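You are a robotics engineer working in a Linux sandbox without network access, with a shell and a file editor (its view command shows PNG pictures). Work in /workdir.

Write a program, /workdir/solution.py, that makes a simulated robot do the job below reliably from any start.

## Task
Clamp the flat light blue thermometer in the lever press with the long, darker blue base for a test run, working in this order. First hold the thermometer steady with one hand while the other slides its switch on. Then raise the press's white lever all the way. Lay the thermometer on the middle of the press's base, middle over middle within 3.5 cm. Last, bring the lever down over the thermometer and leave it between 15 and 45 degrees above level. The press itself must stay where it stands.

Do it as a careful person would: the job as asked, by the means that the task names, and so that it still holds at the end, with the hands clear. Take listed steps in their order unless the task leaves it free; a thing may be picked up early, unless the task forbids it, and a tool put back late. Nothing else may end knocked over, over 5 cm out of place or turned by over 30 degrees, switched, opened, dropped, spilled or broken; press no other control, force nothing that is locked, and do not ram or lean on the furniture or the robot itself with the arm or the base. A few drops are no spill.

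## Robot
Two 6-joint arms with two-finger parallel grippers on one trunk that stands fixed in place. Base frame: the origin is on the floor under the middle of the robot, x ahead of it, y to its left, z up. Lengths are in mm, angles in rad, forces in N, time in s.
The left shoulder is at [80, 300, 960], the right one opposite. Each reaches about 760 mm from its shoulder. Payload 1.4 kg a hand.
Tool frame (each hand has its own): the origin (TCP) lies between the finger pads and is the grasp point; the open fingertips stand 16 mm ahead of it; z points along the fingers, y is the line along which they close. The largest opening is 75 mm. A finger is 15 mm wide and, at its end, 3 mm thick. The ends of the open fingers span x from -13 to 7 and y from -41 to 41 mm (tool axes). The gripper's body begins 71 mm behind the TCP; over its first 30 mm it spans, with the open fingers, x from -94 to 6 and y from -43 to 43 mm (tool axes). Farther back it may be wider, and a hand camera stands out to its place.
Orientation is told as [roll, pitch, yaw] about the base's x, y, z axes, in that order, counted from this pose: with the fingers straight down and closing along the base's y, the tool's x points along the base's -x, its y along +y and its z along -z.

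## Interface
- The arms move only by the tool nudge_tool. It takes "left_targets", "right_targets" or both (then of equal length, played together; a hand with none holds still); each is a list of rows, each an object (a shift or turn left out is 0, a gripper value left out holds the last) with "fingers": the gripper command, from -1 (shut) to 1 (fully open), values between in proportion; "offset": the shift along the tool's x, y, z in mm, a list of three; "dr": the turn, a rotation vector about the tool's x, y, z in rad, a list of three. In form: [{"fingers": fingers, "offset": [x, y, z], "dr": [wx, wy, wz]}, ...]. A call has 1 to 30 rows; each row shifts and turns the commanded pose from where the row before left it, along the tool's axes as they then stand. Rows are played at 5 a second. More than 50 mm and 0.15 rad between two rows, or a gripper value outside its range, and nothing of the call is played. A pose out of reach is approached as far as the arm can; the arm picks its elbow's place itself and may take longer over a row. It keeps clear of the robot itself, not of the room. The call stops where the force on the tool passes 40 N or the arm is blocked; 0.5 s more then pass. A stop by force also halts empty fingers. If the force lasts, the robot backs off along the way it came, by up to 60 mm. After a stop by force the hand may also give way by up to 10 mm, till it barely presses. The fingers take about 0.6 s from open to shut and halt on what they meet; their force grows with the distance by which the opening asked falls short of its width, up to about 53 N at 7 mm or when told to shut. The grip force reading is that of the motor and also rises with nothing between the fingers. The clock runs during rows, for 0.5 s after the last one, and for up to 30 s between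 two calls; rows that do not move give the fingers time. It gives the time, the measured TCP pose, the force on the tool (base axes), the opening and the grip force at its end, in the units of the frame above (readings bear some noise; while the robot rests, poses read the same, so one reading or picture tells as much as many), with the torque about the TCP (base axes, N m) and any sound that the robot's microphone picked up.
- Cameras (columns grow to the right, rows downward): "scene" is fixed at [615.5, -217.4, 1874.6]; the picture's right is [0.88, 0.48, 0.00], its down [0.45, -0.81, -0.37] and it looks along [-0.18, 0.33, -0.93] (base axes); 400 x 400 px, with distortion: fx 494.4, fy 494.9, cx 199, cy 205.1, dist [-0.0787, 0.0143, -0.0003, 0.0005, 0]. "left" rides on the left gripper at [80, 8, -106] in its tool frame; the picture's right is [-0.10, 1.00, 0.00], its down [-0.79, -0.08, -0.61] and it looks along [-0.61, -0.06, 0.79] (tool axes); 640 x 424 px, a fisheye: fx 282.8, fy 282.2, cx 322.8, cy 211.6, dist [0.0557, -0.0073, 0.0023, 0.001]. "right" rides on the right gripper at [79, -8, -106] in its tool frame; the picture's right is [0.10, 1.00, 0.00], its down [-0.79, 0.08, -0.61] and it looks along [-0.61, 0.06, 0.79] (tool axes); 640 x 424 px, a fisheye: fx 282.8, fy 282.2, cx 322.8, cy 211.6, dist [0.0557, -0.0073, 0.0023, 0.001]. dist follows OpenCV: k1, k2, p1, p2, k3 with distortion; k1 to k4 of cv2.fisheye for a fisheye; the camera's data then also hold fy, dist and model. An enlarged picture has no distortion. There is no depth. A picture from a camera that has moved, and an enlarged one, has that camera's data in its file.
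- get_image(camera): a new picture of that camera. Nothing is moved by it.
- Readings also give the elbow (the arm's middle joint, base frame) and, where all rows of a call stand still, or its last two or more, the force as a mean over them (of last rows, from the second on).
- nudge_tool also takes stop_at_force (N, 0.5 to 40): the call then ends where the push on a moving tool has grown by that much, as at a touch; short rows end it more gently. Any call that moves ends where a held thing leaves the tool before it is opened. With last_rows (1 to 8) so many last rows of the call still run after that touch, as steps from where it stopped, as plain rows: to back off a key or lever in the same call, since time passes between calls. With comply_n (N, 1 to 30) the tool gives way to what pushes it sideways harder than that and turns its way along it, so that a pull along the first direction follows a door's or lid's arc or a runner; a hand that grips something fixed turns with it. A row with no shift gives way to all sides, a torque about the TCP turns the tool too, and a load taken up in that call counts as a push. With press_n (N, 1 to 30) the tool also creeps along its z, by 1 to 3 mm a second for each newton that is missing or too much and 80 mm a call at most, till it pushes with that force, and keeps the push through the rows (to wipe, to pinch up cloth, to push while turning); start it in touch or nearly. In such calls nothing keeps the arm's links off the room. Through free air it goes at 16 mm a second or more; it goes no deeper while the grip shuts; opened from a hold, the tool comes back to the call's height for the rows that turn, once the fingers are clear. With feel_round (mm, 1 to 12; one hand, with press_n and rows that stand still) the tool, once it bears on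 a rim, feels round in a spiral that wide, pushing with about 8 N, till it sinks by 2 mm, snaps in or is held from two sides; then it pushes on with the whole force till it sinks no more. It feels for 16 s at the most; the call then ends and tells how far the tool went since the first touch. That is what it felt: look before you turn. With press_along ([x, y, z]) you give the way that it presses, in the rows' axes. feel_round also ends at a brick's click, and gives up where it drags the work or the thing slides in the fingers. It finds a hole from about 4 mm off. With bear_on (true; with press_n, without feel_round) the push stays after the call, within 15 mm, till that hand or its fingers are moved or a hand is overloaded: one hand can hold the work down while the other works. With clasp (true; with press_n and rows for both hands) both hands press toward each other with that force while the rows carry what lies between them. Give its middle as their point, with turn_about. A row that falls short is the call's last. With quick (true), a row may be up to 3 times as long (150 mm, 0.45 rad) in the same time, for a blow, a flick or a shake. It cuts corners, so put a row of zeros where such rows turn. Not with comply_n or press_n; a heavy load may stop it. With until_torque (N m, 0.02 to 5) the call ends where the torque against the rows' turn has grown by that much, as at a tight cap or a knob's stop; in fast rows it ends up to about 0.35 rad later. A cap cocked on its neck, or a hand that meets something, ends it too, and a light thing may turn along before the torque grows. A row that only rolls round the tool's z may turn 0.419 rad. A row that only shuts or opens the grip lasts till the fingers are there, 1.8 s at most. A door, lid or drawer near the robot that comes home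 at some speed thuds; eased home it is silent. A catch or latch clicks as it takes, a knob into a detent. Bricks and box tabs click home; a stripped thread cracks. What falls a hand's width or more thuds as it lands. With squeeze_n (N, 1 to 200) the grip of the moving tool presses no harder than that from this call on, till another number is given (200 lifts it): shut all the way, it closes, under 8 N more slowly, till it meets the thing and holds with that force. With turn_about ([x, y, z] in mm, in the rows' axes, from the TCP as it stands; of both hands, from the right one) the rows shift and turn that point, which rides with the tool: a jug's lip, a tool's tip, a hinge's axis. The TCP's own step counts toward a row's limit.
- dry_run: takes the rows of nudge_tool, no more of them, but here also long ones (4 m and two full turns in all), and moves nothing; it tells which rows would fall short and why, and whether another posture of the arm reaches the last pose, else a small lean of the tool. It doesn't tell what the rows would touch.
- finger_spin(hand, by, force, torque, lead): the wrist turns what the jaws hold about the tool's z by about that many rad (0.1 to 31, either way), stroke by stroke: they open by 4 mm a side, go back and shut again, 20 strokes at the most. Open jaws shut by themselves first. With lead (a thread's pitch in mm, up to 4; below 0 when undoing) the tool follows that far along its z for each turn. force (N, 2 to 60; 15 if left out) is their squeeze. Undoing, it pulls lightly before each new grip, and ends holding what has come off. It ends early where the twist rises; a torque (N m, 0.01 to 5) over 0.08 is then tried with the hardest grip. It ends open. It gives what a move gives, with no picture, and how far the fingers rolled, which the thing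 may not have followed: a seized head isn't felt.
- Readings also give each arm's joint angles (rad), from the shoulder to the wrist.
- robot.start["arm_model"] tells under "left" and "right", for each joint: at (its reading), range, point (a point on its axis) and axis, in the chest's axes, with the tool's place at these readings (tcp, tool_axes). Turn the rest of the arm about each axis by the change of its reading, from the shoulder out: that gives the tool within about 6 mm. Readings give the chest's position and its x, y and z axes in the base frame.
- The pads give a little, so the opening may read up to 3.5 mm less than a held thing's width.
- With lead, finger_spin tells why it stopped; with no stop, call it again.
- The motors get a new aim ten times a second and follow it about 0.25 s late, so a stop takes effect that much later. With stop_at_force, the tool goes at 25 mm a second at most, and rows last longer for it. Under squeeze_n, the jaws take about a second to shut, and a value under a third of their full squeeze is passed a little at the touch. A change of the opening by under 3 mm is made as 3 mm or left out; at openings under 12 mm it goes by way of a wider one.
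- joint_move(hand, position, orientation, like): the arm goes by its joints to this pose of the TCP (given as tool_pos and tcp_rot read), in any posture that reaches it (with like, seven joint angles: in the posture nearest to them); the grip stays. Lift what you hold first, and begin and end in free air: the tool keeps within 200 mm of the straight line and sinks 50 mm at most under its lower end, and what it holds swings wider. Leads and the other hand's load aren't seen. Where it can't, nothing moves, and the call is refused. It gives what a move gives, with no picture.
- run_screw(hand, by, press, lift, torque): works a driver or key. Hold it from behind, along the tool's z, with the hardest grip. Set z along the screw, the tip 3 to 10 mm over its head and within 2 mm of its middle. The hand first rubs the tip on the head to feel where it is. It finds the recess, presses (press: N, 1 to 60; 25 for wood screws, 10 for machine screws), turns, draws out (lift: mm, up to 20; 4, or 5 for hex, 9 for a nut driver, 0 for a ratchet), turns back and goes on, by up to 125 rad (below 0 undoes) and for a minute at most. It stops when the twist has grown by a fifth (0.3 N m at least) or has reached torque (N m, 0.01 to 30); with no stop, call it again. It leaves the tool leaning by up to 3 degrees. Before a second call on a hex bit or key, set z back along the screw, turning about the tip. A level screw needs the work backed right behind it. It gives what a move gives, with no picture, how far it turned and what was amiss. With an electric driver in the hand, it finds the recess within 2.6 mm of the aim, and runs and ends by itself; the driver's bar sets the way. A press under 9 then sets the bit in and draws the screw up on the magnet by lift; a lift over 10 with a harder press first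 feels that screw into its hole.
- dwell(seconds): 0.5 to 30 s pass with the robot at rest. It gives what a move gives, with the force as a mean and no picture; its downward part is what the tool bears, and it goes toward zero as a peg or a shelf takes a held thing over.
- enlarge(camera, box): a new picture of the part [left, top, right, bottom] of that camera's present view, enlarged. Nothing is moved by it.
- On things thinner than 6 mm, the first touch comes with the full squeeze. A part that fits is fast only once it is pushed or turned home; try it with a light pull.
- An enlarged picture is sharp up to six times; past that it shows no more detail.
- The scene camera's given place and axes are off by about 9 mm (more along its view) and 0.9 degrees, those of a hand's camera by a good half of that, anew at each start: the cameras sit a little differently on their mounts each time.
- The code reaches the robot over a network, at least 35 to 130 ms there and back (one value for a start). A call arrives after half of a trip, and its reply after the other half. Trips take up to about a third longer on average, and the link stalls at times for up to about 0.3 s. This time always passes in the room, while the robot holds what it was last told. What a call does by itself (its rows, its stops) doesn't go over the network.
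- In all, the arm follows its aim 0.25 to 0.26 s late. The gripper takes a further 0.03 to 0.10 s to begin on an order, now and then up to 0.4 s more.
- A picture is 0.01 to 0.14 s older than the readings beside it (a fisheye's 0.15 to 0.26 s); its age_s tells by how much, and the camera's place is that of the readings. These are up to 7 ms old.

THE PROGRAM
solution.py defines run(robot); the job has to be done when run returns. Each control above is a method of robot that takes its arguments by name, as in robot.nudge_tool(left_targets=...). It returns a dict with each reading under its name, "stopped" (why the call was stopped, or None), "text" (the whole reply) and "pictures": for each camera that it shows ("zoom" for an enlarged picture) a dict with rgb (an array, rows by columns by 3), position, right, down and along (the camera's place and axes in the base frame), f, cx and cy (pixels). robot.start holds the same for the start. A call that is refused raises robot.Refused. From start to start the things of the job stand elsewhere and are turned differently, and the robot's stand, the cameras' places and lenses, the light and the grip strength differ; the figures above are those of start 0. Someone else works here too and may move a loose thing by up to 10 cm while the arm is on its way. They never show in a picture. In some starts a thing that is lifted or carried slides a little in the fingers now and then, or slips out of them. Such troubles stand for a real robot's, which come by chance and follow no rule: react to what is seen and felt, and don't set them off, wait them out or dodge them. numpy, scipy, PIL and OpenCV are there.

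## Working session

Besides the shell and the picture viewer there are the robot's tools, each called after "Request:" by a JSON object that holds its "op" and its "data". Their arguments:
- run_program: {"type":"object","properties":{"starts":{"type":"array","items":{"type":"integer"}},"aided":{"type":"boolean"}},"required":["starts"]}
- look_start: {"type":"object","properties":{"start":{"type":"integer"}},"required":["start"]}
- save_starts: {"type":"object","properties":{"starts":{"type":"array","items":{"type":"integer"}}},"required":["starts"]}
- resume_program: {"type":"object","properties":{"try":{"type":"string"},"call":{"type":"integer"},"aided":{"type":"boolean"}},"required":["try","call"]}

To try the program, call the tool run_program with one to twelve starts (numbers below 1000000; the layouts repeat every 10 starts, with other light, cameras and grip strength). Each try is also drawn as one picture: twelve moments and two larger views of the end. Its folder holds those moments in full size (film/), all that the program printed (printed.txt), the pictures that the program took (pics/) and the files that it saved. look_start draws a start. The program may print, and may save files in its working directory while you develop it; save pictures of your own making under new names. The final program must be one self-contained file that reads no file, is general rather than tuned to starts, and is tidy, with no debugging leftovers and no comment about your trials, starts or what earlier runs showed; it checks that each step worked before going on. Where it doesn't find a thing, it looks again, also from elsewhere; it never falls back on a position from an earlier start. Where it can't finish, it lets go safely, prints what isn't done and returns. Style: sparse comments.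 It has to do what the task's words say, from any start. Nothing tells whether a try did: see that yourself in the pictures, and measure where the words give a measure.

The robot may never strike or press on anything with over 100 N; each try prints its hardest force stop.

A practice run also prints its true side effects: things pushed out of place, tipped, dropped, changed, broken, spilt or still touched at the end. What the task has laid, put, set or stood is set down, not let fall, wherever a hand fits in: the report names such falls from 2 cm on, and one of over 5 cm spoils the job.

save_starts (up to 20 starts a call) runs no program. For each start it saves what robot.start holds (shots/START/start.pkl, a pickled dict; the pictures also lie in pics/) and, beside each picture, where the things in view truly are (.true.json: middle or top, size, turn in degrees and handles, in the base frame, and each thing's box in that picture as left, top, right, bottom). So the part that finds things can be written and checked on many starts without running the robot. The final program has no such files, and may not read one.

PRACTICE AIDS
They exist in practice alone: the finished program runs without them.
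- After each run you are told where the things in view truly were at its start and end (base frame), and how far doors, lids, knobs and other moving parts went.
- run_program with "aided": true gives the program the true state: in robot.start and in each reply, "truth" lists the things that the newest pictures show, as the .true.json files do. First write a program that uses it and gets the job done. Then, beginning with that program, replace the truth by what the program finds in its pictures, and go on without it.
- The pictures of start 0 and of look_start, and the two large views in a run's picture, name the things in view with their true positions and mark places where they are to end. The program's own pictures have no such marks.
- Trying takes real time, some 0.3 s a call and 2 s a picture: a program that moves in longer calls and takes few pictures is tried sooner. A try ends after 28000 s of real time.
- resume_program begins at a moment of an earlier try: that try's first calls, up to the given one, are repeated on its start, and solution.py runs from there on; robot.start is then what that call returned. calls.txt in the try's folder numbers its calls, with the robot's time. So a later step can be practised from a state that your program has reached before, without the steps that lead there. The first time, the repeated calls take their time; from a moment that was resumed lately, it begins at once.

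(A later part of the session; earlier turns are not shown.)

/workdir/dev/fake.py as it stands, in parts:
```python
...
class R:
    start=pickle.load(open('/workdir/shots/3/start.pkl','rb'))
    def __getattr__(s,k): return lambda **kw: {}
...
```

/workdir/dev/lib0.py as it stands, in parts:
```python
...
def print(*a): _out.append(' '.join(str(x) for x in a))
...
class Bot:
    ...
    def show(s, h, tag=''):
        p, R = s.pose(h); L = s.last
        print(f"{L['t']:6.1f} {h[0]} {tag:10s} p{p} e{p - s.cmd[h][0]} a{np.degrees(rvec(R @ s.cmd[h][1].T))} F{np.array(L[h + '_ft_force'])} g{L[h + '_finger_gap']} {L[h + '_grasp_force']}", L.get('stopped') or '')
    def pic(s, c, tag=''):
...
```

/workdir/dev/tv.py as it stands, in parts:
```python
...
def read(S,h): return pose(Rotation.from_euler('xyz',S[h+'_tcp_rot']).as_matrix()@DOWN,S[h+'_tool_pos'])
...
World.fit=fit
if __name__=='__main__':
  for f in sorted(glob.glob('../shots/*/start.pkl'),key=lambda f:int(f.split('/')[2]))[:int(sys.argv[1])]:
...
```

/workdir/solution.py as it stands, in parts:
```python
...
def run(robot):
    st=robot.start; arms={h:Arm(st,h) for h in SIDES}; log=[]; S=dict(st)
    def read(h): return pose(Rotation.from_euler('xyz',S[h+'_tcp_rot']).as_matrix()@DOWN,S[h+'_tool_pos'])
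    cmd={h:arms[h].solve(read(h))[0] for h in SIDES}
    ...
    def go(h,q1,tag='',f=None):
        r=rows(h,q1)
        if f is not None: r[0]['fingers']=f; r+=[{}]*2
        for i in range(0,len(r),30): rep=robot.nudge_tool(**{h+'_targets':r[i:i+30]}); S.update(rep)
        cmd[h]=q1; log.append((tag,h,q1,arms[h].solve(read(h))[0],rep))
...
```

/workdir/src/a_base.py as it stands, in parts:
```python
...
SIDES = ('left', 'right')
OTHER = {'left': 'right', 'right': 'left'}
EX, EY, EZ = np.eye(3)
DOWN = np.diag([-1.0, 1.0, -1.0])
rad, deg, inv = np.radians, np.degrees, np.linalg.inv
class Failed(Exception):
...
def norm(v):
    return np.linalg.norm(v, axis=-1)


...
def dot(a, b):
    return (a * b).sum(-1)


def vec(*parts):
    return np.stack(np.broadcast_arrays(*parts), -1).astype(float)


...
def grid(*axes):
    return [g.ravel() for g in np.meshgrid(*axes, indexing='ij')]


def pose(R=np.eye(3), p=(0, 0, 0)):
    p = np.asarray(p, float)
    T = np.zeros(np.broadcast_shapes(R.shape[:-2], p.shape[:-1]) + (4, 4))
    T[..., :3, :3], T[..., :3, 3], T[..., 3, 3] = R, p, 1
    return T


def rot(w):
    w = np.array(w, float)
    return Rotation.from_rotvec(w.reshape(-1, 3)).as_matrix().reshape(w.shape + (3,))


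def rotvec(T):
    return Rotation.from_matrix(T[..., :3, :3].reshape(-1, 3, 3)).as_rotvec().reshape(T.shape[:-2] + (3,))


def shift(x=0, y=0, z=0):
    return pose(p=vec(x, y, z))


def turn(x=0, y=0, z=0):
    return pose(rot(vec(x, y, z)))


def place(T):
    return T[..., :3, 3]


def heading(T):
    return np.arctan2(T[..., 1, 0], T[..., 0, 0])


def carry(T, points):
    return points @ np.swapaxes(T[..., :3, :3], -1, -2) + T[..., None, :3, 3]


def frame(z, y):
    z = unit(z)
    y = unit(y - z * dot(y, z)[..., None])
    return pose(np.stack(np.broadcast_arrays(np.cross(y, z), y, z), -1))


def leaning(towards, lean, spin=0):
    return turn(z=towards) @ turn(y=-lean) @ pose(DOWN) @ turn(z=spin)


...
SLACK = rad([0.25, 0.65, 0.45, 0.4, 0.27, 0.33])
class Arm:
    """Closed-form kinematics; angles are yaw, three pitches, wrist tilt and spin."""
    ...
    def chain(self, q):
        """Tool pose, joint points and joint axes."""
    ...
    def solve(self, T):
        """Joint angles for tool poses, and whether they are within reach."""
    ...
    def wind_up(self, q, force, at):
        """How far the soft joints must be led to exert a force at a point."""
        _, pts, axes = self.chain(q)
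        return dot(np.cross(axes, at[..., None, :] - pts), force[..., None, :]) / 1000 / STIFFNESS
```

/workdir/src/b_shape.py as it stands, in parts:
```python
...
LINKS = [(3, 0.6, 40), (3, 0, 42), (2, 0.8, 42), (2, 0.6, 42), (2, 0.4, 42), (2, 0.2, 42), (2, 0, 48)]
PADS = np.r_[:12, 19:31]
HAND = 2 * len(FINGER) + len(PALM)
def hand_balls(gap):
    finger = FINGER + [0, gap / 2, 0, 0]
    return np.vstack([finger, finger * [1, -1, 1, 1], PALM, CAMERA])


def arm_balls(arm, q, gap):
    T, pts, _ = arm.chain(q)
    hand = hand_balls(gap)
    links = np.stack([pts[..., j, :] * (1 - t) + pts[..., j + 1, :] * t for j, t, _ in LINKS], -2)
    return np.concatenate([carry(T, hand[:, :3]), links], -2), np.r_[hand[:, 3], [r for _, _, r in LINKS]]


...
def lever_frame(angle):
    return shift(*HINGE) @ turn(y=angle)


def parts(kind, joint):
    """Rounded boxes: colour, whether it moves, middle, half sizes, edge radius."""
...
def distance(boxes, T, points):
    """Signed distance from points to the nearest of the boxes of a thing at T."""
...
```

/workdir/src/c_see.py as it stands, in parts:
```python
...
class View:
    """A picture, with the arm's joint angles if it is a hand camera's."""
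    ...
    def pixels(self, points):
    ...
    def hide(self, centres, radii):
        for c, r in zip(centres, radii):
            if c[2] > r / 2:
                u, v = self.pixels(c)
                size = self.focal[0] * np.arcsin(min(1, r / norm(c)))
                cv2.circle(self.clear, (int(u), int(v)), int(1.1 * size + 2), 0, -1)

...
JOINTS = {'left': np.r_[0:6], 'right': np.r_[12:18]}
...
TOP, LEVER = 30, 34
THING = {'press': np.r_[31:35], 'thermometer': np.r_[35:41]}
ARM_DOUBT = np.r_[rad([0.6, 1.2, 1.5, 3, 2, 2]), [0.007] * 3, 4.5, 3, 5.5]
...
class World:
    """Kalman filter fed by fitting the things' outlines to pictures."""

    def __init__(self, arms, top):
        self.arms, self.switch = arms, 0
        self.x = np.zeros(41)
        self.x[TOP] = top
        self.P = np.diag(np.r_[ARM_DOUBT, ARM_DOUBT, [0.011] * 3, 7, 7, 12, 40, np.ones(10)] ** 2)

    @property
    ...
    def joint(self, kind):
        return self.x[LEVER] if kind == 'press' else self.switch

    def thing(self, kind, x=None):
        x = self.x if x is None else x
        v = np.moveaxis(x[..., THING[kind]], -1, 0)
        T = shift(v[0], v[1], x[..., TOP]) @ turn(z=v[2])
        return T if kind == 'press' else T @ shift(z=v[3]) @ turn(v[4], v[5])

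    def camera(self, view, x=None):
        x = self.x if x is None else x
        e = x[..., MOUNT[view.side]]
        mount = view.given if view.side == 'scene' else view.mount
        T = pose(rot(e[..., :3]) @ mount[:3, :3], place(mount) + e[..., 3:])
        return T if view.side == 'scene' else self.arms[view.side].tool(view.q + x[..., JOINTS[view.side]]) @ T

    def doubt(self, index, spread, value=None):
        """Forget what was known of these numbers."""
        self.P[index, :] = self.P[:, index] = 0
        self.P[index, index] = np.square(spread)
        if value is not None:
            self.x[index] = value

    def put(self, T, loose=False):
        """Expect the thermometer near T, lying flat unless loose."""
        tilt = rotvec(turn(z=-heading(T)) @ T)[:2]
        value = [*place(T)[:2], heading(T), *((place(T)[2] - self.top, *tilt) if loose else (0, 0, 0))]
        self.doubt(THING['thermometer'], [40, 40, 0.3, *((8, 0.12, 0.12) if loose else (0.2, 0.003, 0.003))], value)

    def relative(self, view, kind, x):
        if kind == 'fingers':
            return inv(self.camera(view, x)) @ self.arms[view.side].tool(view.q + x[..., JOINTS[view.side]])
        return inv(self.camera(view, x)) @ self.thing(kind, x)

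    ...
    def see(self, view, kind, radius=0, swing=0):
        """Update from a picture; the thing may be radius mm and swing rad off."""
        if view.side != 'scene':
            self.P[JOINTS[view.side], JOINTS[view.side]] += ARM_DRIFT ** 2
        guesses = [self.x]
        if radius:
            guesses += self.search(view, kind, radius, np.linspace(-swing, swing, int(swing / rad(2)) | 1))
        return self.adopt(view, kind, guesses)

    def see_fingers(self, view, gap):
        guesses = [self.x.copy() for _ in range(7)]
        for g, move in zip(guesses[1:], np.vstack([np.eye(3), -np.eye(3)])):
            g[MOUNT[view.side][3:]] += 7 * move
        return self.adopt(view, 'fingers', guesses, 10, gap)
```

```bash
cd /workdir/src; cat > d_move.py <<'E'


# ---------------------------------------------------------------- moving

def rows_between(T):
    step = inv(T[:-1]) @ T[1:]
    return place(step), rotvec(step)


def resample(way, n):
    along = np.r_[0, np.cumsum(norm(np.diff(way, axis=0)) + 1e-9)]
    return vec(*(np.interp(np.linspace(0, along[-1], n + 1), along, column) for column in way.T))


class Body:
    """The robot and what it knows of its surroundings. Angles and poses are the true ones as far as known."""

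    def __init__(self, robot):
        self.robot, self.state = robot, dict(robot.start)
        self.arms = {side: Arm(robot.start, side) for side in SIDES}
        self.world = World(self.arms, min(robot.start[side + '_tool_pos'][2] for side in SIDES))
        self.aim = {side: self.reading(side) for side in SIDES}
        self.rest = {}
        self.back = np.inf

    def reading(self, side):
        R = Rotation.from_euler('xyz', self.state[side + '_tcp_rot']).as_matrix() @ DOWN
        return self.arms[side].solve(pose(R, self.state[side + '_tool_pos']))[0]

    def offset(self, side):
        return self.world.x[JOINTS[side]]

    def q(self, side):
        return self.reading(side) + self.offset(side)

    def tool(self, side):
        return self.arms[side].tool(self.q(side))

    def gap(self, side):
        return self.state[side + '_finger_gap']

    def balls(self, side):
        return arm_balls(self.arms[side], self.q(side), self.gap(side))

    def send(self, ways, pace=1.0, gaps=None, rest=0, **options):
        """Lead arms through lists of joint angles; False if the call fell short or was stopped."""
        ways = {side: np.vstack([self.aim[side], np.array(way) - self.offset(side)]) for side, way in ways.items()}
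        for n in range(1, 400):
            steps = {side: rows_between(self.arms[side].tool(resample(way, n))) for side, way in ways.items()}
            if all(norm(p).max() < 40 * pace and norm(w).max() < 0.14 * pace for p, w in steps.values()):
                break
        rows = {}
        for side, (p, w) in steps.items():
            rows[side] = [{'offset': a.tolist(), 'dr': b.tolist()} for a, b in zip(p, w)] + [{} for _ in range(rest)]
            if side in (gaps or {}):
                rows[side][0]['fingers'] = float(np.clip(gaps[side] / 37.5 - 1, -1, 1))
        for i in range(0, n + rest, 30):
            reply = self.robot.nudge_tool(**{side + '_targets': r[i:i + 30] for side, r in rows.items()}, **options)
            self.state.update(reply)
            if reply['stopped'] or 'short by' in reply['text']:
                self.aim.update({side: self.reading(side) for side in ways})
                return False
        self.aim.update({side: way[-1] for side, way in ways.items()})
        return True

    def led(self, side):
        return self.aim[side] + self.offset(side)

    def fingers(self, side, gap, force=200):
        self.send({side: [self.led(side)]}, gaps={side: gap}, rest=5 if force < 200 else 3, squeeze_n=force)

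    def follow(self, side, way, pace=1.0, **options):
        last = way[-1] - (way[-2] if len(way) > 1 else self.q(side))
        return self.send({side: [*way[:-1], way[-1] + 0.7 * SLACK * np.clip(last / rad(1), -1, 1)]}, pace, **options)

    def settle(self, side, T, within=1.5):
        """Work off what the joints' friction leaves short of T."""
        goal = self.arms[side].solve(T)[0]
        for _ in range(4):
            if norm(place(self.tool(side)) - place(T)) < within:
                return True
            miss, lag = goal - self.q(side), self.led(side) - self.q(side)
            lead = np.sign(miss) * np.clip(lag * np.sign(miss), 0.7 * SLACK, 2 * SLACK)
            self.send({side: [goal + lead * (np.abs(miss) > rad(0.1))]})
        return norm(place(self.tool(side)) - place(T)) < 3 * within

    def line(self, side, T, pace=0.4, **options):
        start = self.tool(side)
        t = np.linspace(0, 1, 7)[1:, None]
        R = start[:3, :3] @ rot(t * rotvec(inv(start) @ T))
        way = self.arms[side].solve(pose(R, place(start) + t * (place(T) - place(start))))[0]
        return self.follow(side, way, pace, **options)

    def scene(self, lever=None, thermometer=None):
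        """Boxes and poses of the two things, as they are or as they will be."""
        w = self.world
        return {'press': (parts('press', w.joint('press') if lever is None else lever), w.thing('press')),
                'thermometer': (parts('thermometer', w.switch), w.thing('thermometer') if thermometer is None else thermometer)}

    def room(self, side, q, gap, scene=None, touch=(), other=None):
        """Least distance of the arm to anything, less an allowance that grows away from the fingertips."""
        centres, radii = arm_balls(self.arms[side], q, gap)
        extra = np.r_[np.minimum(0.07 * norm(hand_balls(gap)[:, :3] - [0, gap / 2, 13] * np.sign(hand_balls(gap)[:, 1:2] * [0, 1, 0] + EZ)), 14), [14] * len(LINKS)]
        height = centres[..., 2] - self.world.top
        clutter = np.maximum(height - 70, np.minimum(self.back - centres[..., 0], 430 - np.abs(centres[..., 1])))
        clutter[..., PADS] = np.inf
        d = np.minimum(height, clutter)
        for kind, (boxes, T) in (self.scene() if scene is None else scene).items():
            near = distance(boxes, T, centres)
            if kind in touch:
                near[..., PADS] = np.inf
            d = np.minimum(d, near)
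        least = (d - radii - extra).min(-1)
        return least if other is None else np.minimum(least, apart((centres, radii), other))

    def route(self, side, goal, gap, extra=None):
        """A short way through free air, straight or by one or two via points."""
        arm, start, other = self.arms[side], self.q(side), self.balls(OTHER[side])
        rng = np.random.default_rng(0)

        def room(q):
            d = self.room(side, q, gap, other=other) if extra is None else extra(q, other)
            return np.where(arm.room(q) > 0.02, d, -50)

        ends = np.minimum(room(np.array([start, goal])) - 1.5, 15)

        def around(q, n):
            T = arm.tool(q) @ shift(z=-rng.uniform(0, 90, n))
            via, ok = arm.solve(pose(p=rng.normal([-20, 0, 50], [35, 35, 45], (n, 3))) @ T)
            return via[ok & (room(via) > 15)]

        ways = [np.array([start, goal])]
        first, second, middle = around(start, 40), around(goal, 40), around((start + goal) / 2, 40)
        ways += [np.array([start, via, goal]) for via in (*first, *second, *middle)]
        ways += [np.array([start, a, b, goal]) for a, b in zip(first, second)]
        ways += [np.array([start, a, self.rest.get(side, m), b, goal]) for a, m, b in zip(first, middle, second)]
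        best = (-np.inf, None)
        for way in sorted(ways, key=lambda w: norm(np.diff(w, axis=0)).sum()):
            q = resample(way, 30)
            gone = norm(place(arm.tool(q))[:, None] - place(arm.tool(q[[0, -1]])))
            spare = (room(q) - np.minimum((ends + 0.2 * gone).min(1), 15)).min()
            if spare > 0:
                return way[1:]
            best = max(best, (spare, way), key=lambda b: b[0])
        if best[0] < -12:
            raise Failed(f'no free way for the {side} hand')
        return best[1][1:]

    def travel(self, side, T, gap=75):
        goal = self.arms[side].solve(T)[0]
        if abs(gap - self.gap(side)) > 4:
            self.fingers(side, gap)
        for _ in range(2):
            if self.follow(side, self.route(side, goal, gap), 0.8):
                return
        raise Failed(f'the {side} hand was held up on its way')

    def view(self, side, near=None, size=0):
        """A new picture with the robot's own parts masked; the scene camera's is enlarged around near."""
        if side != 'scene':
            view = View(self.robot.get_image(camera=side)['pictures'][side], side, self.arms[side], self.reading(side))
        elif near is None:
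            view = View(self.robot.get_image(camera='scene')['pictures']['scene'])
        else:
            whole = View(self.robot.start['pictures']['scene'])
            local = carry(inv(self.world.camera(whole)), near[None])[0]
            half = max(34, size * whole.focal[0] / local[2])
            middle = np.clip(whole.pixels(local), half, np.array(whole.clear.shape[::-1]) - half)
            box = [int(v) for v in (*(middle - half), *(middle + half))]
            view = View(self.robot.enlarge(camera='scene', box=box)['pictures']['zoom'])
        view.bare = view.clear.copy()
        for arm in SIDES:
            centres, radii = self.balls(arm)
            count = HAND if arm == side else len(radii)
            view.hide(carry(inv(self.world.camera(view)), centres[:count]), radii[:count])
        return view


def apart(a, b):
    """Least distance between two arms' balls, less an allowance."""
    ca, cb = a[0] - [500, 0, 1000], b[0] - [500, 0, 1000]
    square = dot(ca, ca)[..., None] + dot(cb, cb)[..., None, :] - 2 * ca @ np.swapaxes(cb, -1, -2)
    return (np.sqrt(np.maximum(square, 0)) - (1.2 * a[1][:, None] + 1.2 * b[1] + 4)).min((-1, -2))
E
cat > /workdir/dev/hook.py <<'E'


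# ---- dev hooks
import pickle, time, traceback
np.set_printoptions(precision=1, suppress=True, linewidth=220)
OUT = []; LOGS = []; TRUTH = {}
def say(*a): OUT.append(' '.join(str(round(float(x), 2)) if isinstance(x, (float, np.floating)) else str(x) for x in a))
class Spy:
    def __init__(s, r): s.r = r; s.start = r.start; s.Refused = r.Refused; s.note('start', {}, r.start); s.n = 0; s.t = 0
    def note(s, k, kw, rep):
        LOGS.append((k, kw, rep))
        for t in rep.get('truth') or []: TRUTH[t['name']] = t
    def __getattr__(s, k):
        def f(**kw):
            rep = getattr(s.r, k)(**kw); s.note(k, kw, rep); s.n += 1; s.t = rep.get('t', s.t)
            if rep.get('stopped') or 'short by' in rep['text']: say('  !!', s.n, [l for l in rep['text'].split('\n') if 'short by' in l or 'stopped' in l])
            for l in rep['text'].split('\n'):
                if 'sound' in l or 'heard' in l: say('  sound', s.n, l)
            return rep
        return f
def truth():
    g = lambda n, k: TRUTH.get(n, {}).get(k)
    return f"TRUE th {g('bath thermometer','centre')} {g('bath thermometer','yaw')} t{g('bath thermometer','tilt')} sw {g('bath thermometer switch','now')} pr {g('pill crusher','centre')} {g('pill crusher','yaw')} t{g('pill crusher','tilt')} lev {g('pill crusher lever','now')}" if TRUTH else ''
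_adopt = World.adopt; _fit = World.fit; _fits = []
def fit(s, *a):
    r = _fit(s, *a); _fits.append((round(float(r[0]), 2), int(r[1]))); return r
def adopt(s, view, kind, guesses, *a):
    _fits.clear(); x0 = s.x.copy(); ok = _adopt(s, view, kind, guesses, *a); d = ''
    if kind != 'fingers':
        D = inv(s.relative(view, kind, x0)) @ s.relative(view, kind, s.x)
        d = f'moved {place(D)} {deg(rotvec(D))} at {place(s.thing(kind))} {deg(heading(s.thing(kind))):.1f} j{deg(s.x[LEVER]):.1f}'
    say('  see', len(LOGS) - 1, view.side, kind[:5], ok, max(_fits, key=lambda f: f[0] * f[1]), d); LOGS.append(('see', (view.side, kind, ok, s.relative(view, kind, s.x), s.joint(kind)), {})); return ok
World.fit = fit; World.adopt = adopt
_run = run
def run(robot):
    t0 = time.time()
    try: _run(Spy(robot))
    except BaseException: say(traceback.format_exc()); raise
    finally:
        say('real', time.time() - t0, 'cpu', time.process_time())
        open('out.txt', 'w').write('\n'.join(OUT) + '\n'); pickle.dump(LOGS, open('log.pkl', 'wb'))
E
cat > /workdir/dev/x2.py <<'E'

def survey(b):
    w = b.world
    for side in SIDES:
        w.see_fingers(View(b.robot.start['pictures'][side], side, b.arms[side], b.reading(side)), b.gap(side))
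    v = View(b.robot.start['pictures']['scene'])
    w.doubt(THING['press'], [300, 300, 3, .01], [550, 0, 0, 0]); w.see(v, 'press', 400, np.pi)
    w.doubt(THING['thermometer'], [300, 300, 3, .2, .003, .003], [550, 0, 0, 0, 0, 0]); w.see(v, 'thermometer', 400, np.pi)
    w.see(b.view('scene', place(w.thing('press')) + 25 * EZ, 135), 'press')
    w.see(b.view('scene', place(w.thing('thermometer')), 75), 'thermometer')
    for side in SIDES:
        T = b.tool(side); b.rest[side] = b.arms[side].solve(shift(T[0, 3] + 10, T[1, 3], w.top + 150) @ leaning(0, rad(25)))[0]
    b.send({s: [b.arms[s].solve(shift(z=70) @ b.tool(s))[0], b.rest[s]] for s in SIDES})

def run(robot):
    b = Body(robot); w = b.world; survey(b); say(truth()); s = 'right'; a = b.arms[s]
    def plan():
        roll, pitch, flip = grid(rad([22, 25]), rad(np.arange(-60, 61, 5)), [0, np.pi])
        F = turn(x=roll) @ turn(y=pitch) @ pose(DOWN) @ turn(z=flip)
        plus = np.where(flip == 0, 1, -1)
        corners = carry(F, vec(np.array([6, -11.])[None], plus[:, None] * 28, 16))
        low = corners[np.arange(len(F)), corners[..., 2].argmin(1)]; mid = corners.mean(1)
        mix = np.clip(np.abs(pitch) / rad(30), 0, 1) * 0.6
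        p = vec(-35 - (mid[:, 0] + mix * (low[:, 0] - mid[:, 0])), 19.5 - low[:, 1], 26.5 - low[:, 2])
        G = pose(p=p) @ F; T = w.thing('thermometer') @ G
        q, ok = a.solve(T); q1, ok1 = a.solve(T @ shift(z=-70))
        room = b.room(s, q, 56, touch=('thermometer',))
        cost = np.abs(pitch) + 0.1 * np.abs(q[:, 5]) + (q[:, 2] < 0.5) - 0.1 * np.minimum(room, 2) + 100 * ~(ok & ok1)
        i = cost.argmin(); say('plan', deg(roll[i]), deg(pitch[i]), room[i], deg(q[i]), cost[i]); return G[i]
    G = plan()
    for back in (90, 55, 30, 30):
        T = w.thing('thermometer') @ G @ shift(z=-back)
        b.travel(s, T, 56)
        w.put(w.thing('thermometer')); w.see(b.view(s), 'thermometer', 130, rad(20)); say(truth())
    G = plan()
    T = w.thing('thermometer') @ G
    b.travel(s, T @ shift(z=-20), 56); b.line(s, T); say('miss', place(b.tool(s)) - place(T)); n = robot.n; b.settle(s, T); say('miss', place(b.tool(s)) - place(T), robot.n - n)
    w.put(w.thing('thermometer')); w.see(b.view(s), 'thermometer'); say('rel', place(inv(w.thing('thermometer')) @ b.tool(s)) - place(G))
    for f in (2, 4, 7, 10, 14, 19, 25, 35):
        b.fingers(s, 0, f); b.send({s: [b.led(s)]}, rest=6); b.view(s); say(f, 'gap', b.gap(s), b.state[s + '_grasp_force'], truth())
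        if TRUTH['bath thermometer switch']['now'] > 12.5: break
    b.fingers(s, 56); b.line(s, T @ shift(z=-40)); b.view(s); b.travel(s, a.tool(b.rest[s]), 56)
    b.view('scene', place(w.thing('thermometer')), 75); say(truth())
E
cat > /workdir/dev/mk.sh <<'E'
cd /workdir; cat src/a_base.py src/b_shape.py src/c_see.py src/d_move.py "$@" dev/hook.py > solution.py; python -m py_compile solution.py
E
sh /workdir/dev/mk.sh dev/x2.py
```

```text
(no output)
```

Request:
{"op": "run_program", "data": {"starts": [1], "aided": true}}

```text
start 1: the program ran to its end; ended at 45 s after 39 calls; force stops 0; side effects: none; picture: runs/014_start1/film.png
truly, at the start (base frame, mm): bath thermometer middle [540.0, -86.0, 891.0], turned -90.0 degrees; bath thermometer switch middle [505.0, -80.0, 907.0], slid to 0.0 (shut 0.0, open 13.0); pill crusher lever middle [574.0, 188.0, 926.0], turned to -0.0 degrees (shut 0.0, open 80.0); pill crusher middle [572.0, 193.0, 910.0], turned -64.0 degrees; brush cup middle [548.0, -480.0, 928.0], turned 0.0 degrees; powder brush middle [520.0, -600.0, 888.0], turned 0.0 degrees; press-on nail holder middle [678.0, 330.0, 894.0], turned -90.0 degrees; powder brush middle [520.0, -635.0, 888.0], turned 0.0 degrees; comb middle [683.0, -400.0, 883.0], turned -90.0 degrees; heated hair brush switch middle [698.0, -221.0, 916.0], slid to -0.0 (shut 0.0, open 13.0); heat mat middle [698.0, -130.0, 881.0], turned -90.0 degrees; press-on nail holder middle [733.0, 330.0, 894.0], turned -90.0 degrees; nail lamp start button middle [693.0, 465.0, 968.0], slid to -0.0 (shut 0.0, open 3.0); left vanity bench cupboard door middle [437.0, 430.0, 495.0], turned to 0.0 degrees (shut 0.0, open 94.0); heated hair brush middle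 [698.0, -130.0, 901.0], turned -90.0 degrees
truly, at the end (base frame, mm): bath thermometer middle [540.0, -81.0, 891.0], turned -91.0 degrees; bath thermometer switch middle [505.0, -87.0, 907.0], slid to 13.0 (shut 0.0, open 13.0); pill crusher lever middle [574.0, 188.0, 926.0], turned to -0.0 degrees (shut 0.0, open 80.0); pill crusher middle [572.0, 193.0, 910.0], turned -64.0 degrees; brush cup middle [548.0, -480.0, 928.0], turned 0.0 degrees; powder brush middle [520.0, -600.0, 888.0], turned 0.0 degrees; press-on nail holder middle [678.0, 330.0, 894.0], turned -90.0 degrees; heated hair brush switch middle [698.0, -221.0, 916.0], slid to -0.0 (shut 0.0, open 13.0); powder brush middle [520.0, -635.0, 888.0], turned 0.0 degrees; nail lamp start button middle [693.0, 465.0, 968.0], slid to -0.0 (shut 0.0, open 3.0); comb middle [683.0, -400.0, 883.0], turned -90.0 degrees; press-on nail holder middle [733.0, 330.0, 894.0], turned -90.0 degrees
truly, parts that move: bath thermometer switch slides from 0 (shut) to 13 (open) mm: 0 at the start, 0 to 13 on the way, 13 at the end; pill crusher lever turns from 0 (shut) to 80 (open) degrees: -0 at the start, -0 to -0 on the way, -0 at the end; heated hair brush switch slides from 0 (shut) to 13 (open) mm: -0 at the start, -0 to -0 on the way, -0 at the end; nail lamp start button slides from 0 (shut) to 3 (open) mm: -0 at the start, -0 to -0 on the way, -0 at the end; left vanity bench cupboard door turns from 0 (shut) to 94 (open) degrees: 0 at the start, 0 to 0 on the way, 0 at the end; powder compact lid turns from 0 (shut) to 125 (open) degrees: -0 at the start, -0 to -0 on the way, -0 at the end; brush washer start button slides from 0 (shut) to 3 (open) mm: -0 at the start, -0 to -0 on the way, -0 at the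 end; nail buffer switch slides from 0 (shut) to 13 (open) mm: 0 at the start, 0 to 0 on the way, 0 at the end
```

```bash
cd /workdir; cat $(ls -d runs/* | tail -1)/out.txt
```

```text
  see 0 left finge True (0.91, 71) 
  see 1 right finge True (0.91, 71) 
  see 2 scene press True (0.95, 187) moved [ 11.  174.4   4.9] [ -0.3  -0.1 -64. ] at [562.1 178.8 890. ] -64.0 j-0.0
  see 3 scene therm True (0.8, 106) moved [ -18.  -100.2    4.7] [-0.4 -0.   0.2] at [531.3 -94.2 894.7] 0.2 j-0.1
  see 5 scene press True (0.84, 165) moved [-1.7  1.  -4.7] [-0.2 -0.3  0. ] at [556.3 189.  892.1] -62.8 j-0.1
  see 7 scene therm True (0.86, 114) moved [ 0.6 -0.  -2.1] [ 0.2 -0.   0.1] at [531.8 -94.2 890. ] 1.4 j-0.0
TRUE th [540.0, -86.0, 891.0] -90.0 t0 sw 0.0 pr [572.0, 193.0, 910.0] -64.0 t0 lev -0.0
plan 25.0 -5.0 1.66 [ 14.6  47.3  41.3  80.1 -22.9  16.7] -0.05
  see 12 right therm True (0.94, 119) moved [  4.4   8.6 -15.5] [ 0.8  3.  -4.1] at [548.5 -89.9 883.4] -2.5 j-0.0
TRUE th [540.0, -86.0, 891.0] -90.0 t0 sw 0.0 pr [572.0, 193.0, 910.0] -64.0 t0 lev -0.0
  see 15 right therm True (0.85, 108) moved [2.  1.3 1.7] [ 0.1 -0.3  0.3] at [549.9 -89.1 882.9] -2.2 j-0.0
TRUE th [540.0, -86.0, 891.0] -90.0 t0 sw 0.0 pr [572.0, 193.0, 910.0] -64.0 t0 lev -0.0
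  see 18 right therm True (0.88, 111) moved [0.1 0.2 0.9] [-0.  0.  0.] at [550.5 -88.7 882.9] -2.2 j-0.0
TRUE th [540.0, -86.0, 891.0] -90.0 t0 sw 0.0 pr [572.0, 193.0, 910.0] -64.0 t0 lev -0.0
  see 21 right therm True (0.88, 111) moved [ 0.1 -0.4  0.7] [-0.1  0.  -0. ] at [550.7 -88.9 883. ] -2.2 j-0.0
TRUE th [540.0, -86.0, 891.0] -90.0 t0 sw 0.0 pr [572.0, 193.0, 910.0] -64.0 t0 lev -0.0
plan 25.0 -5.0 1.7 [ 14.9  51.6  35.1  80.4 -22.1  20.7] -0.05
miss [ 1.5 -0.3  7.3]
miss [ 0.3 -0.1  0.5] 1
  see 26 right therm True (0.77, 96) moved [-0.3  0.5 -0.2] [-0.1  0.1 -0.1] at [551. -88. 883.] -2.2 j-0.0
rel [ 0.5 -0.7  0.6]
2 gap 40.8 4.4 TRUE th [540.0, -87.0, 891.0] -89.0 t0 sw 0.9 pr [572.0, 193.0, 910.0] -64.0 t0 lev -0.0
4 gap 40.8 4.3 TRUE th [540.0, -87.0, 891.0] -89.0 t0 sw 1.0 pr [572.0, 193.0, 910.0] -64.0 t0 lev -0.0
7 gap 38.0 7.6 TRUE th [540.0, -86.0, 891.0] -90.0 t0 sw 3.4 pr [572.0, 193.0, 910.0] -64.0 t0 lev -0.0
10 gap 38.0 6.7 TRUE th [540.0, -86.0, 891.0] -90.0 t0 sw 3.5 pr [572.0, 193.0, 910.0] -64.0 t0 lev -0.0
14 gap 28.3 10.4 TRUE th [540.0, -82.0, 891.0] -92.0 t0 sw 11.8 pr [572.0, 193.0, 910.0] -64.0 t0 lev -0.0
19 gap 26.8 15.3 TRUE th [540.0, -81.0, 891.0] -91.0 t1 sw 13.0 pr [572.0, 193.0, 910.0] -64.0 t0 lev -0.0
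TRUE th [540.0, -81.0, 891.0] -91.0 t0 sw 13.0 pr [572.0, 193.0, 910.0] -64.0 t0 lev -0.0
real 113.23 cpu 3.86
```

```bash
cd /workdir/src; python - <<'E'
s=open('c_see.py').read()
s=s.replace("""        guesses = [self.x]
        if radius:""","""        self.P[THING[kind][:3], THING[kind][:3]] += np.square([0.4, 0.4, 0.003])
        guesses = [self.x]
        if radius:""")
open('c_see.py','w').write(s)
E
cat > e_lever.py <<'E'


# ---------------------------------------------------------------- planning the lever

GRIP_RADIUS, LEVER_GAP, PRESS_WEIGHT = 167, 46, 7
EFFORTS = np.arange(4, 31, 2.0)


def strain(arm, q, lead):
    """Above 1, leading the joints by this much is more than the arm allows."""
    T, pts, axes = arm.chain(q)
    swing = (lead[..., None] * axes).sum(-2)
    way = (lead[..., None] * np.cross(axes, place(T)[..., None, :] - pts)).sum(-2)
    within = (arm.room(q + lead) > 0.03) & ((q + lead)[..., 2] > 0.2)
    return np.where(within, np.maximum(norm(way) / 185, norm(swing) / rad(36)), 9)


def lever_load(angle, up):
    """Grip point, the force there for each newton along the arc, and the holding hand's answer to it."""
    L = lever_frame(angle)
    point, arc = place(L @ shift(-GRIP_RADIUS)), L[..., :3, 2]
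    if up:
        return point, arc, -arc * EX
    steep = np.array([-85, 0, 0]) - point
    force = -steep / dot(steep, arc)[..., None]
    return point, force, -0.6 * force * EX


def stands(angle, up, effort, spot, weight):
    """Whether the press neither tips nor slides while it is held down at a spot."""
    point, force, answer = lever_load(angle, up)
    force, answer = force * effort[..., None], answer * effort[..., None] - weight[..., None] * EZ
    total = force + answer - PRESS_WEIGHT * EZ
    moment = np.cross(point, force) + np.cross(spot, answer)
    load = -total[..., 2]
    push = np.abs(total[..., 0]) + 0.15 * np.abs(force[..., 0]) + np.abs(moment[..., 2]) / 100 + 2
    return ((np.abs(moment[..., 0]) < 30 * load) & (np.abs(moment[..., 1]) < 88 * load)
            & (push < 0.45 * load) & (np.abs(answer[..., 0]) < 0.9 * weight))


def fingertip(T):
    """The lowest point of the shut fingers, in the tool frame."""
    slope = -T[..., 2, 0]
    return vec(-3 + 8 * np.clip(slope / 0.15, -1, 1), 3 * np.clip(-T[..., 2, 1] / 0.15, -1, 1), 16)


def holds(body, side, angles, up):
    """Ways to hold the base down: poses in the press's frame, and the effort each allows at each angle."""
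    arm, press = body.arms[side], body.world.thing('press')
    x, y, towards, lean, spin = grid([-82, -62, -42, -20], [-14, -7, 0, 7, 14], rad(np.arange(0, 360, 15)),
                                     rad(np.arange(10, 70, 7)), rad([-115, -90, -60, -30, 0, 30, 60, 90, 115]))
    spot, R = vec(x, y, BASE_TOP), leaning(towards, lean, spin)
    T = pose(p=spot) @ R @ pose(p=-fingertip(R))
    q, ok = arm.solve(press @ T)
    keep = np.flatnonzero(ok & (q[:, 2] > 0.3) & arm.solve(press @ T @ shift(z=-40))[1])
    at, mid = carry(press, spot[keep]), angles[len(angles) // 2]
    down = arm.wind_up(q[keep], -EZ, at)
    weight = np.zeros(len(keep))
    across = arm.wind_up(q[keep], press[:3, :3] @ lever_load(max(mid, rad(50)), up)[2], at)
    for newtons in range(8, 37, 2):
        weight[strain(arm, q[keep], newtons * down + 0.5 * newtons * across) < 1] = newtons
    able = stands(angles[:, None], up, EFFORTS, spot[keep, None, None], weight[:, None, None])
    effort = np.where(able, EFFORTS, 0).max(-1)
    merit = effort.mean(1) + 0.1 * weight - 0.5 * np.abs(q[keep, 4])
    order = np.argsort(-merit)[:1500]
    keep, weight, effort = keep[order], weight[order], effort[order]
    hovering = arm.solve(shift(z=2) @ press @ T[keep])[0]
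    for k, angle in enumerate(angles):
        if k == 0 or angle < rad(45):
            free = body.room(side, hovering, 0, body.scene(angle)) > 0
        effort[:, k] *= free
    kinds = vec(x[keep], np.round(towards[keep] / rad(30)), np.sign(spin[keep]), effort[:, 0] > 0)
    usable = np.flatnonzero(effort.max(1) > 0)
    best = usable[np.sort(np.unique(kinds[usable], axis=0, return_index=True)[1])][:70]
    return T[keep[best]], q[keep[best]], weight[best], effort[best]


def lever_grips(body, side, angles, up):
    """Grips on the lever in its own frame, their joint angles and the effort each allows at each angle."""
    arm, press = body.arms[side], body.world.thing('press')
    roll, pitch, flip = grid(rad(np.arange(-120, 121, 15)), rad(np.arange(-60, 106, 15)), [0, np.pi])
    G = shift(-GRIP_RADIUS) @ turn(x=roll) @ turn(y=-pitch) @ pose(DOWN) @ turn(z=flip) @ shift(5, 0, -1)
    T = press @ lever_frame(angles) @ G[:, None]
    q, ok = arm.solve(T)
    back, back_ok = arm.solve(T @ shift(z=-35))
    ok &= back_ok & (q[..., 2] > 0.3)
    for k, angle in enumerate(angles):
        i, scene = np.flatnonzero(ok[:, k]), body.scene(angle)
        ok[i, k] = np.minimum(body.room(side, q[i, k], LEVER_GAP, scene), body.room(side, back[i, k], LEVER_GAP, scene)) > 1
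    keep = ok.any(1)
    point, force, _ = lever_load(angles, up)
    lead = arm.wind_up(q[keep], force @ press[:3, :3].T, carry(press, point))
    effort = np.max([newtons * (strain(arm, q[keep], newtons * lead) < 1) for newtons in EFFORTS], 0)
    return G[keep], q[keep], (effort - 1.5 * np.abs(np.sin(roll[keep]))[:, None]) * ok[keep]


def plan_stroke(body, start, end, needed):
    """The first of up to three strokes that take the lever from start to end with the most force in hand."""
    up = end > start
    angles = np.linspace(start, end, max(2, int(np.ceil(abs(end - start) / rad(10.5))) + 1))
    options = {}
    for holder in SIDES:
        lifter = OTHER[holder]
        H, qh, weight, held = holds(body, holder, angles, up)
        G, ql, lifted = lever_grips(body, lifter, angles, up)
        g, k = np.nonzero(lifted > 0)
        if not len(g):
            continue
        lifting = arm_balls(body.arms[lifter], ql[g, k], LEVER_GAP)
        jumps = np.abs(np.diff(ql, axis=1)).max(-1) > rad(45)
        for h in range(len(H)):
            space = np.full(lifted.shape, -1.0)
            space[g, k] = apart(lifting, arm_balls(body.arms[holder], qh[h], 0))
            power = np.minimum(lifted, held[h])
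            value = np.minimum(power, needed) + 0.1 * power + 0.1 * np.minimum(space, 20)
            value[(space < 0) | (power <= 0)] = 0
            for i in range(len(angles)):
                for j in range(i + 1, len(angles)):
                    least = value[:, i:j + 1].min(1) * ~jumps[:, i:j].any(1)
                    if least.max() > options.get((i, j), (0,))[0]:
                        options[i, j] = (least.max(), holder, H[h], weight[h], G[least.argmax()], angles[j])
    last = len(angles) - 1
    cuts = [(0, last)] + [(0, i, last) for i in range(1, last)]
    cuts += [(0, i, j, last) for i in range(1, last) for j in range(i + 1, last)]

    def worth(cut):
        values = [options.get(part, (-20,))[0] for part in zip(cut, cut[1:])]
        return min(values) + 0.2 * np.mean(values) - 2.5 * len(values) - 100 * (cut[:2] not in options)

    cut = max(cuts, key=worth)
    if cut[:2] not in options:
        raise Failed('the lever is out of reach for two hands')
    plan_stroke.info = [(deg(angles[j]).round(), round(options.get((i, j), (0,))[0], 1), options.get((i, j), (0, '-'))[1]) for i, j in zip(cut, cut[1:])]
    return options[cut[:2]][1:]
E
cd ../dev; cat > off.py <<'E'
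import pickle,glob,time,json,sys
exec(''.join(open(f).read() for f in sorted(glob.glob('/workdir/src/[a-f]_*.py'))))
np.set_printoptions(precision=1,suppress=True,linewidth=200)
LAY={0:(591,-47,572,123,-22),1:(540,-86,572,193,-64),2:(473,-78,489,163,134),3:(559,-109,555,36,13),4:(505,-115,488,40,-72),5:(545,-128,542,139,104),6:(535,-257,541,2,29),7:(545,-65,514,56,22),8:(628,-113,609,78,35),9:(445,-59,480,98,57)}
class Fake:
    start=pickle.load(open('/workdir/shots/3/start.pkl','rb'))
def body(l,th=None,lever=0):
    b=Body(Fake); w=b.world; w.x[TOP]=880; w.x[THING['press']]=[l[2],l[3],rad(l[4]),lever]; w.x[THING['thermometer']]=[l[0],l[1],0,0,0,0]
    c=np.vstack([carry(w.thing('press'),vec(*grid([-100,100],[-40,40]),0)),carry(w.thing('thermometer'),vec(*grid([-55,55],[-22,22]),0))])
    b.front,b.back=c[:,0].min(),c[:,0].max()+15
    if th is not None: w.put(th(w),True)
    return b
def desc(b,plan):
    h,H,N,G,end=plan; T=b.world.thing('press')@H; z=T[:3,2]; c=carry(H,fingertip(H)[None])[0]
    return f"hold {h[0]} at {c[:2]} head {deg(np.arctan2(z[1],z[0])):.0f} lean {deg(np.arccos(-z[2])):.0f} N {N} grip z {G[:3,2]}"
if __name__=='__main__':
  for k,l in LAY.items():
    t0=time.time(); b=body(l,lambda w:shift(500,-260,880)); p=plan_stroke(b,0,LEVER_UP,22); print(k,'UP',[(int(a),float(v),h[0]) for a,v,h in plan_stroke.info],desc(b,p),round(time.time()-t0,1))
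    b=body(l,lambda w:w.thing('press')@shift(-12,0,14)@turn(z=1.57),LEVER_UP); p=plan_stroke(b,LEVER_UP,rad(33),22); print(k,'  DN',[(int(a),float(v),h[0]) for a,v,h in plan_stroke.info],desc(b,p))
E
python off.py
```

```text
0 UP [(10, 21.4, 'r'), (50, 21.3, 'r'), (80, 20.4, 'l')] hold r at [-42.  -7.] head 83 lean 52 N 20.0 grip z [ 0.5 -0.4 -0.8] 2.2
0   DN [(71, 16.0, 'r'), (33, 18.2, 'r')] hold r at [-62. -14.] head -7 lean 66 N 24.0 grip z [0.3 0.8 0.5]
1 UP [(40, 15.2, 'r'), (80, 18.4, 'l')] hold r at [-42.  -7.] head 41 lean 52 N 14.0 grip z [ 0.7  0.4 -0.6] 1.5
1   DN [(61, 18.0, 'r'), (33, 26.3, 'r')] hold r at [-62. -14.] head 26 lean 66 N 14.0 grip z [ 0.   1.  -0.3]Traceback (most recent call last):
  File "/workdir/dev/off.py", line 18, in <module>
    t0=time.time(); b=body(l,lambda w:shift(500,-260,880)); p=plan_stroke(b,0,LEVER_UP,22); print(k,'UP',[(int(a),float(v),h[0]) for a,v,h in plan_stroke.info],desc(b,p),round(time.time()-t0,1))
                                                              ~~~~~~~~~~~^^^^^^^^^^^^^^^^^
  File "<string>", line 825, in plan_stroke
Failed: the lever is out of reach for two hands
```

```bash
cd /workdir/dev; cat > off2.py <<'E'
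from off import *
ang=np.linspace(0,LEVER_UP,9)
for k,l in LAY.items():
    b=body(l,lambda w:shift(500,-260,880))
    try: p=plan_stroke(b,0,LEVER_UP,22); print(k,'UP',[(int(a),float(v),h[0]) for a,v,h in plan_stroke.info],desc(b,p))
    except Failed: print(k,'fail')
    for s in SIDES:
        H,q,N,e=holds(b,s,ang,True); G,ql,le=lever_grips(b,s,ang,True)
        print('    ',s[0],'hold',e.max(0) if len(e) else None,'N',N.max() if len(e) else 0,'lift',le.max(0).round() if len(le) else None,(le>0).sum(0))
E
python off2.py
```

```text
0 UP [(10, 21.4, 'r'), (50, 21.3, 'r'), (80, 20.4, 'l')] hold r at [-42.  -7.] head 83 lean 52 N 20.0 grip z [ 0.5 -0.4 -0.8]
     l hold [30. 30. 30. 30. 30. 30. 30. 30. 30.] N 34.0 lift [30. 30. 29. 29. 29. 29. 29. 29. 29.] [ 34 105 113 114 107  95  45   7   3]
     r hold [22. 20. 20. 20. 20. 20. 20. 20. 20.] N 24.0 lift [19. 25. 23. 21. 21. 21. 23. 23. 23.] [30 63 52 36 27 19 16 13 10]
1 UP [(40, 15.2, 'r'), (80, 18.4, 'l')] hold r at [-42.  -7.] head 41 lean 52 N 14.0 grip z [ 0.7  0.4 -0.6]
     l hold [30. 30. 28. 30. 30. 30. 30. 30. 30.] N 36.0 lift [30. 30. 30. 29. 30. 30. 29. 25. 29.] [ 36  64 103 102  88  57  32  18  16]
     r hold [14. 14. 14. 14. 14. 14. 14. 12. 12.] N 14.0 lift [11. 11. 11. 13. 15. 17. 17. 19. 21.] [ 5 11  8  7 10 11 14 14 16]
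2 fail
     l hold [30. 30. 30. 30. 30. 30. 30. 30. 30.] N 36.0 lift [30. 30. 30. 30. 30. 30. 30. 30. 30.] [13 18 21 22 28 28 34 33 34]
     r hold [18. 18. 18. 20. 20. 20. 20. 18. 18.] N 20.0 lift [17. 17. 23. 25. 23. 21. 23. 25. 27.] [17 30 38 31 25 23 23 23 20]
3 UP [(20, 26.4, 'l'), (60, 26.3, 'r'), (80, 26.6, 'l')] hold l at [-42.   7.] head -92 lean 52 N 30.0 grip z [ 0.3  0.8 -0.5]
     l hold [30. 30. 30. 30. 28. 28. 28. 28. 26.] N 32.0 lift [30. 30. 30. 29. 29. 29. 29. 25. 29.] [ 29 107 118 102  90  55  23  12  11]
     r hold [30. 30. 30. 30. 28. 28. 28. 28. 26.] N 30.0 lift [30. 30. 29. 29. 29. 29. 27. 29. 29.] [ 28 104 112 108  92  60  10   5   5]
4 UP [(80, 23.5, 'l')] hold l at [-82.   0.] head -87 lean 59 N 30.0 grip z [-0.3  0.5 -0.8]
     l hold [30. 30. 30. 30. 30. 30. 30. 30. 30.] N 36.0 lift [30. 30. 30. 29. 29. 29. 29. 29. 29.] [ 33 110 120 113  97  85  40  20  13]
     r hold [26. 24. 24. 26. 26. 26. 26. 26. 24.] N 30.0 lift [26. 26. 29. 30. 30. 30. 30. 30. 30.] [23 31 29 27 27 29 31 31 31]
5 fail
     l hold [ 0.  0.  0.  0. 30. 30. 30. 30. 28.] N 36.0 lift [29. 30. 30. 30. 30. 30. 30. 30. 30.] [15 25 23 25 28 31 33 36 35]
     r hold [22. 20. 20. 20. 20. 20. 20. 18. 18.] N 24.0 lift [21. 21. 25. 25. 25. 23. 23. 25. 25.] [26 43 60 38 30 22 16 14 11]
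6 UP [(50, 23.1, 'r'), (80, 24.8, 'r')] hold r at [-42.   7.] head 89 lean 66 N 28.0 grip z [ 0.  -0.9 -0.5]
     l hold [28. 28. 26. 26. 26. 28. 28. 28. 26.] N 30.0 lift [30. 30. 29. 29. 29. 29. 29. 29. 27.] [43 89 90 76 57 31 27 21 16]
     r hold [30. 30. 30. 30. 30. 30. 30. 30. 28.] N 32.0 lift [30. 30. 29. 29. 29. 29. 29. 29. 29.] [ 33 105 114 112 106  89  18   4   2]
7 UP [(30, 25.1, 'l'), (80, 24.8, 'r')] hold l at [-62.   7.] head -83 lean 66 N 32.0 grip z [ 0.5  0.8 -0.4]
     l hold [30. 30. 30. 30. 30. 30. 30. 30. 30.] N 36.0 lift [30. 30. 30. 30. 30. 30. 29. 25. 29.] [ 46 107 114 107  91  62  31  19  17]
     r hold [30. 30. 30. 30. 30. 30. 30. 30. 28.] N 32.0 lift [30. 30. 29. 29. 29. 29. 29. 29. 29.] [ 29 107 116 111 102  78  15   5   4]
8 UP [(10, 24.0, 'l'), (60, 23.7, 'r'), (80, 24.0, 'r')] hold l at [-42.  14.] head -85 lean 52 N 28.0 grip z [ 0.7  0.5 -0.5]
     l hold [26. 26. 24. 24. 26. 24. 24. 24. 22.] N 30.0 lift [30. 29. 29. 29. 29. 29. 29. 25. 27.] [ 41 101  94  76  50  31  20  16  13]
     r hold [24. 24. 22. 22. 24. 22. 22. 22. 20.] N 24.0 lift [25. 28. 28. 27. 29. 25. 27. -0. -0.] [ 19  99 105  99  73   8   2   0   0]
9 UP [(50, 24.9, 'r'), (80, 26.6, 'r')] hold r at [-82.   0.] head 87 lean 66 N 28.0 grip z [-0.3 -0.5 -0.8]
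     l hold [ 0.  0.  0.  0. 30. 30. 30. 30. 30.] N 36.0 lift [30. 30. 30. 30. 29. 29. 29. 29. 29.] [45 60 61 53 50 46 39 34 30]
     r hold [30. 30. 30. 30. 28. 28. 28. 28. 26.] N 30.0 lift [30. 30. 29. 29. 29. 29. 29. 29. 29.] [ 30 107 117 115 102  80  13   5   4]
```

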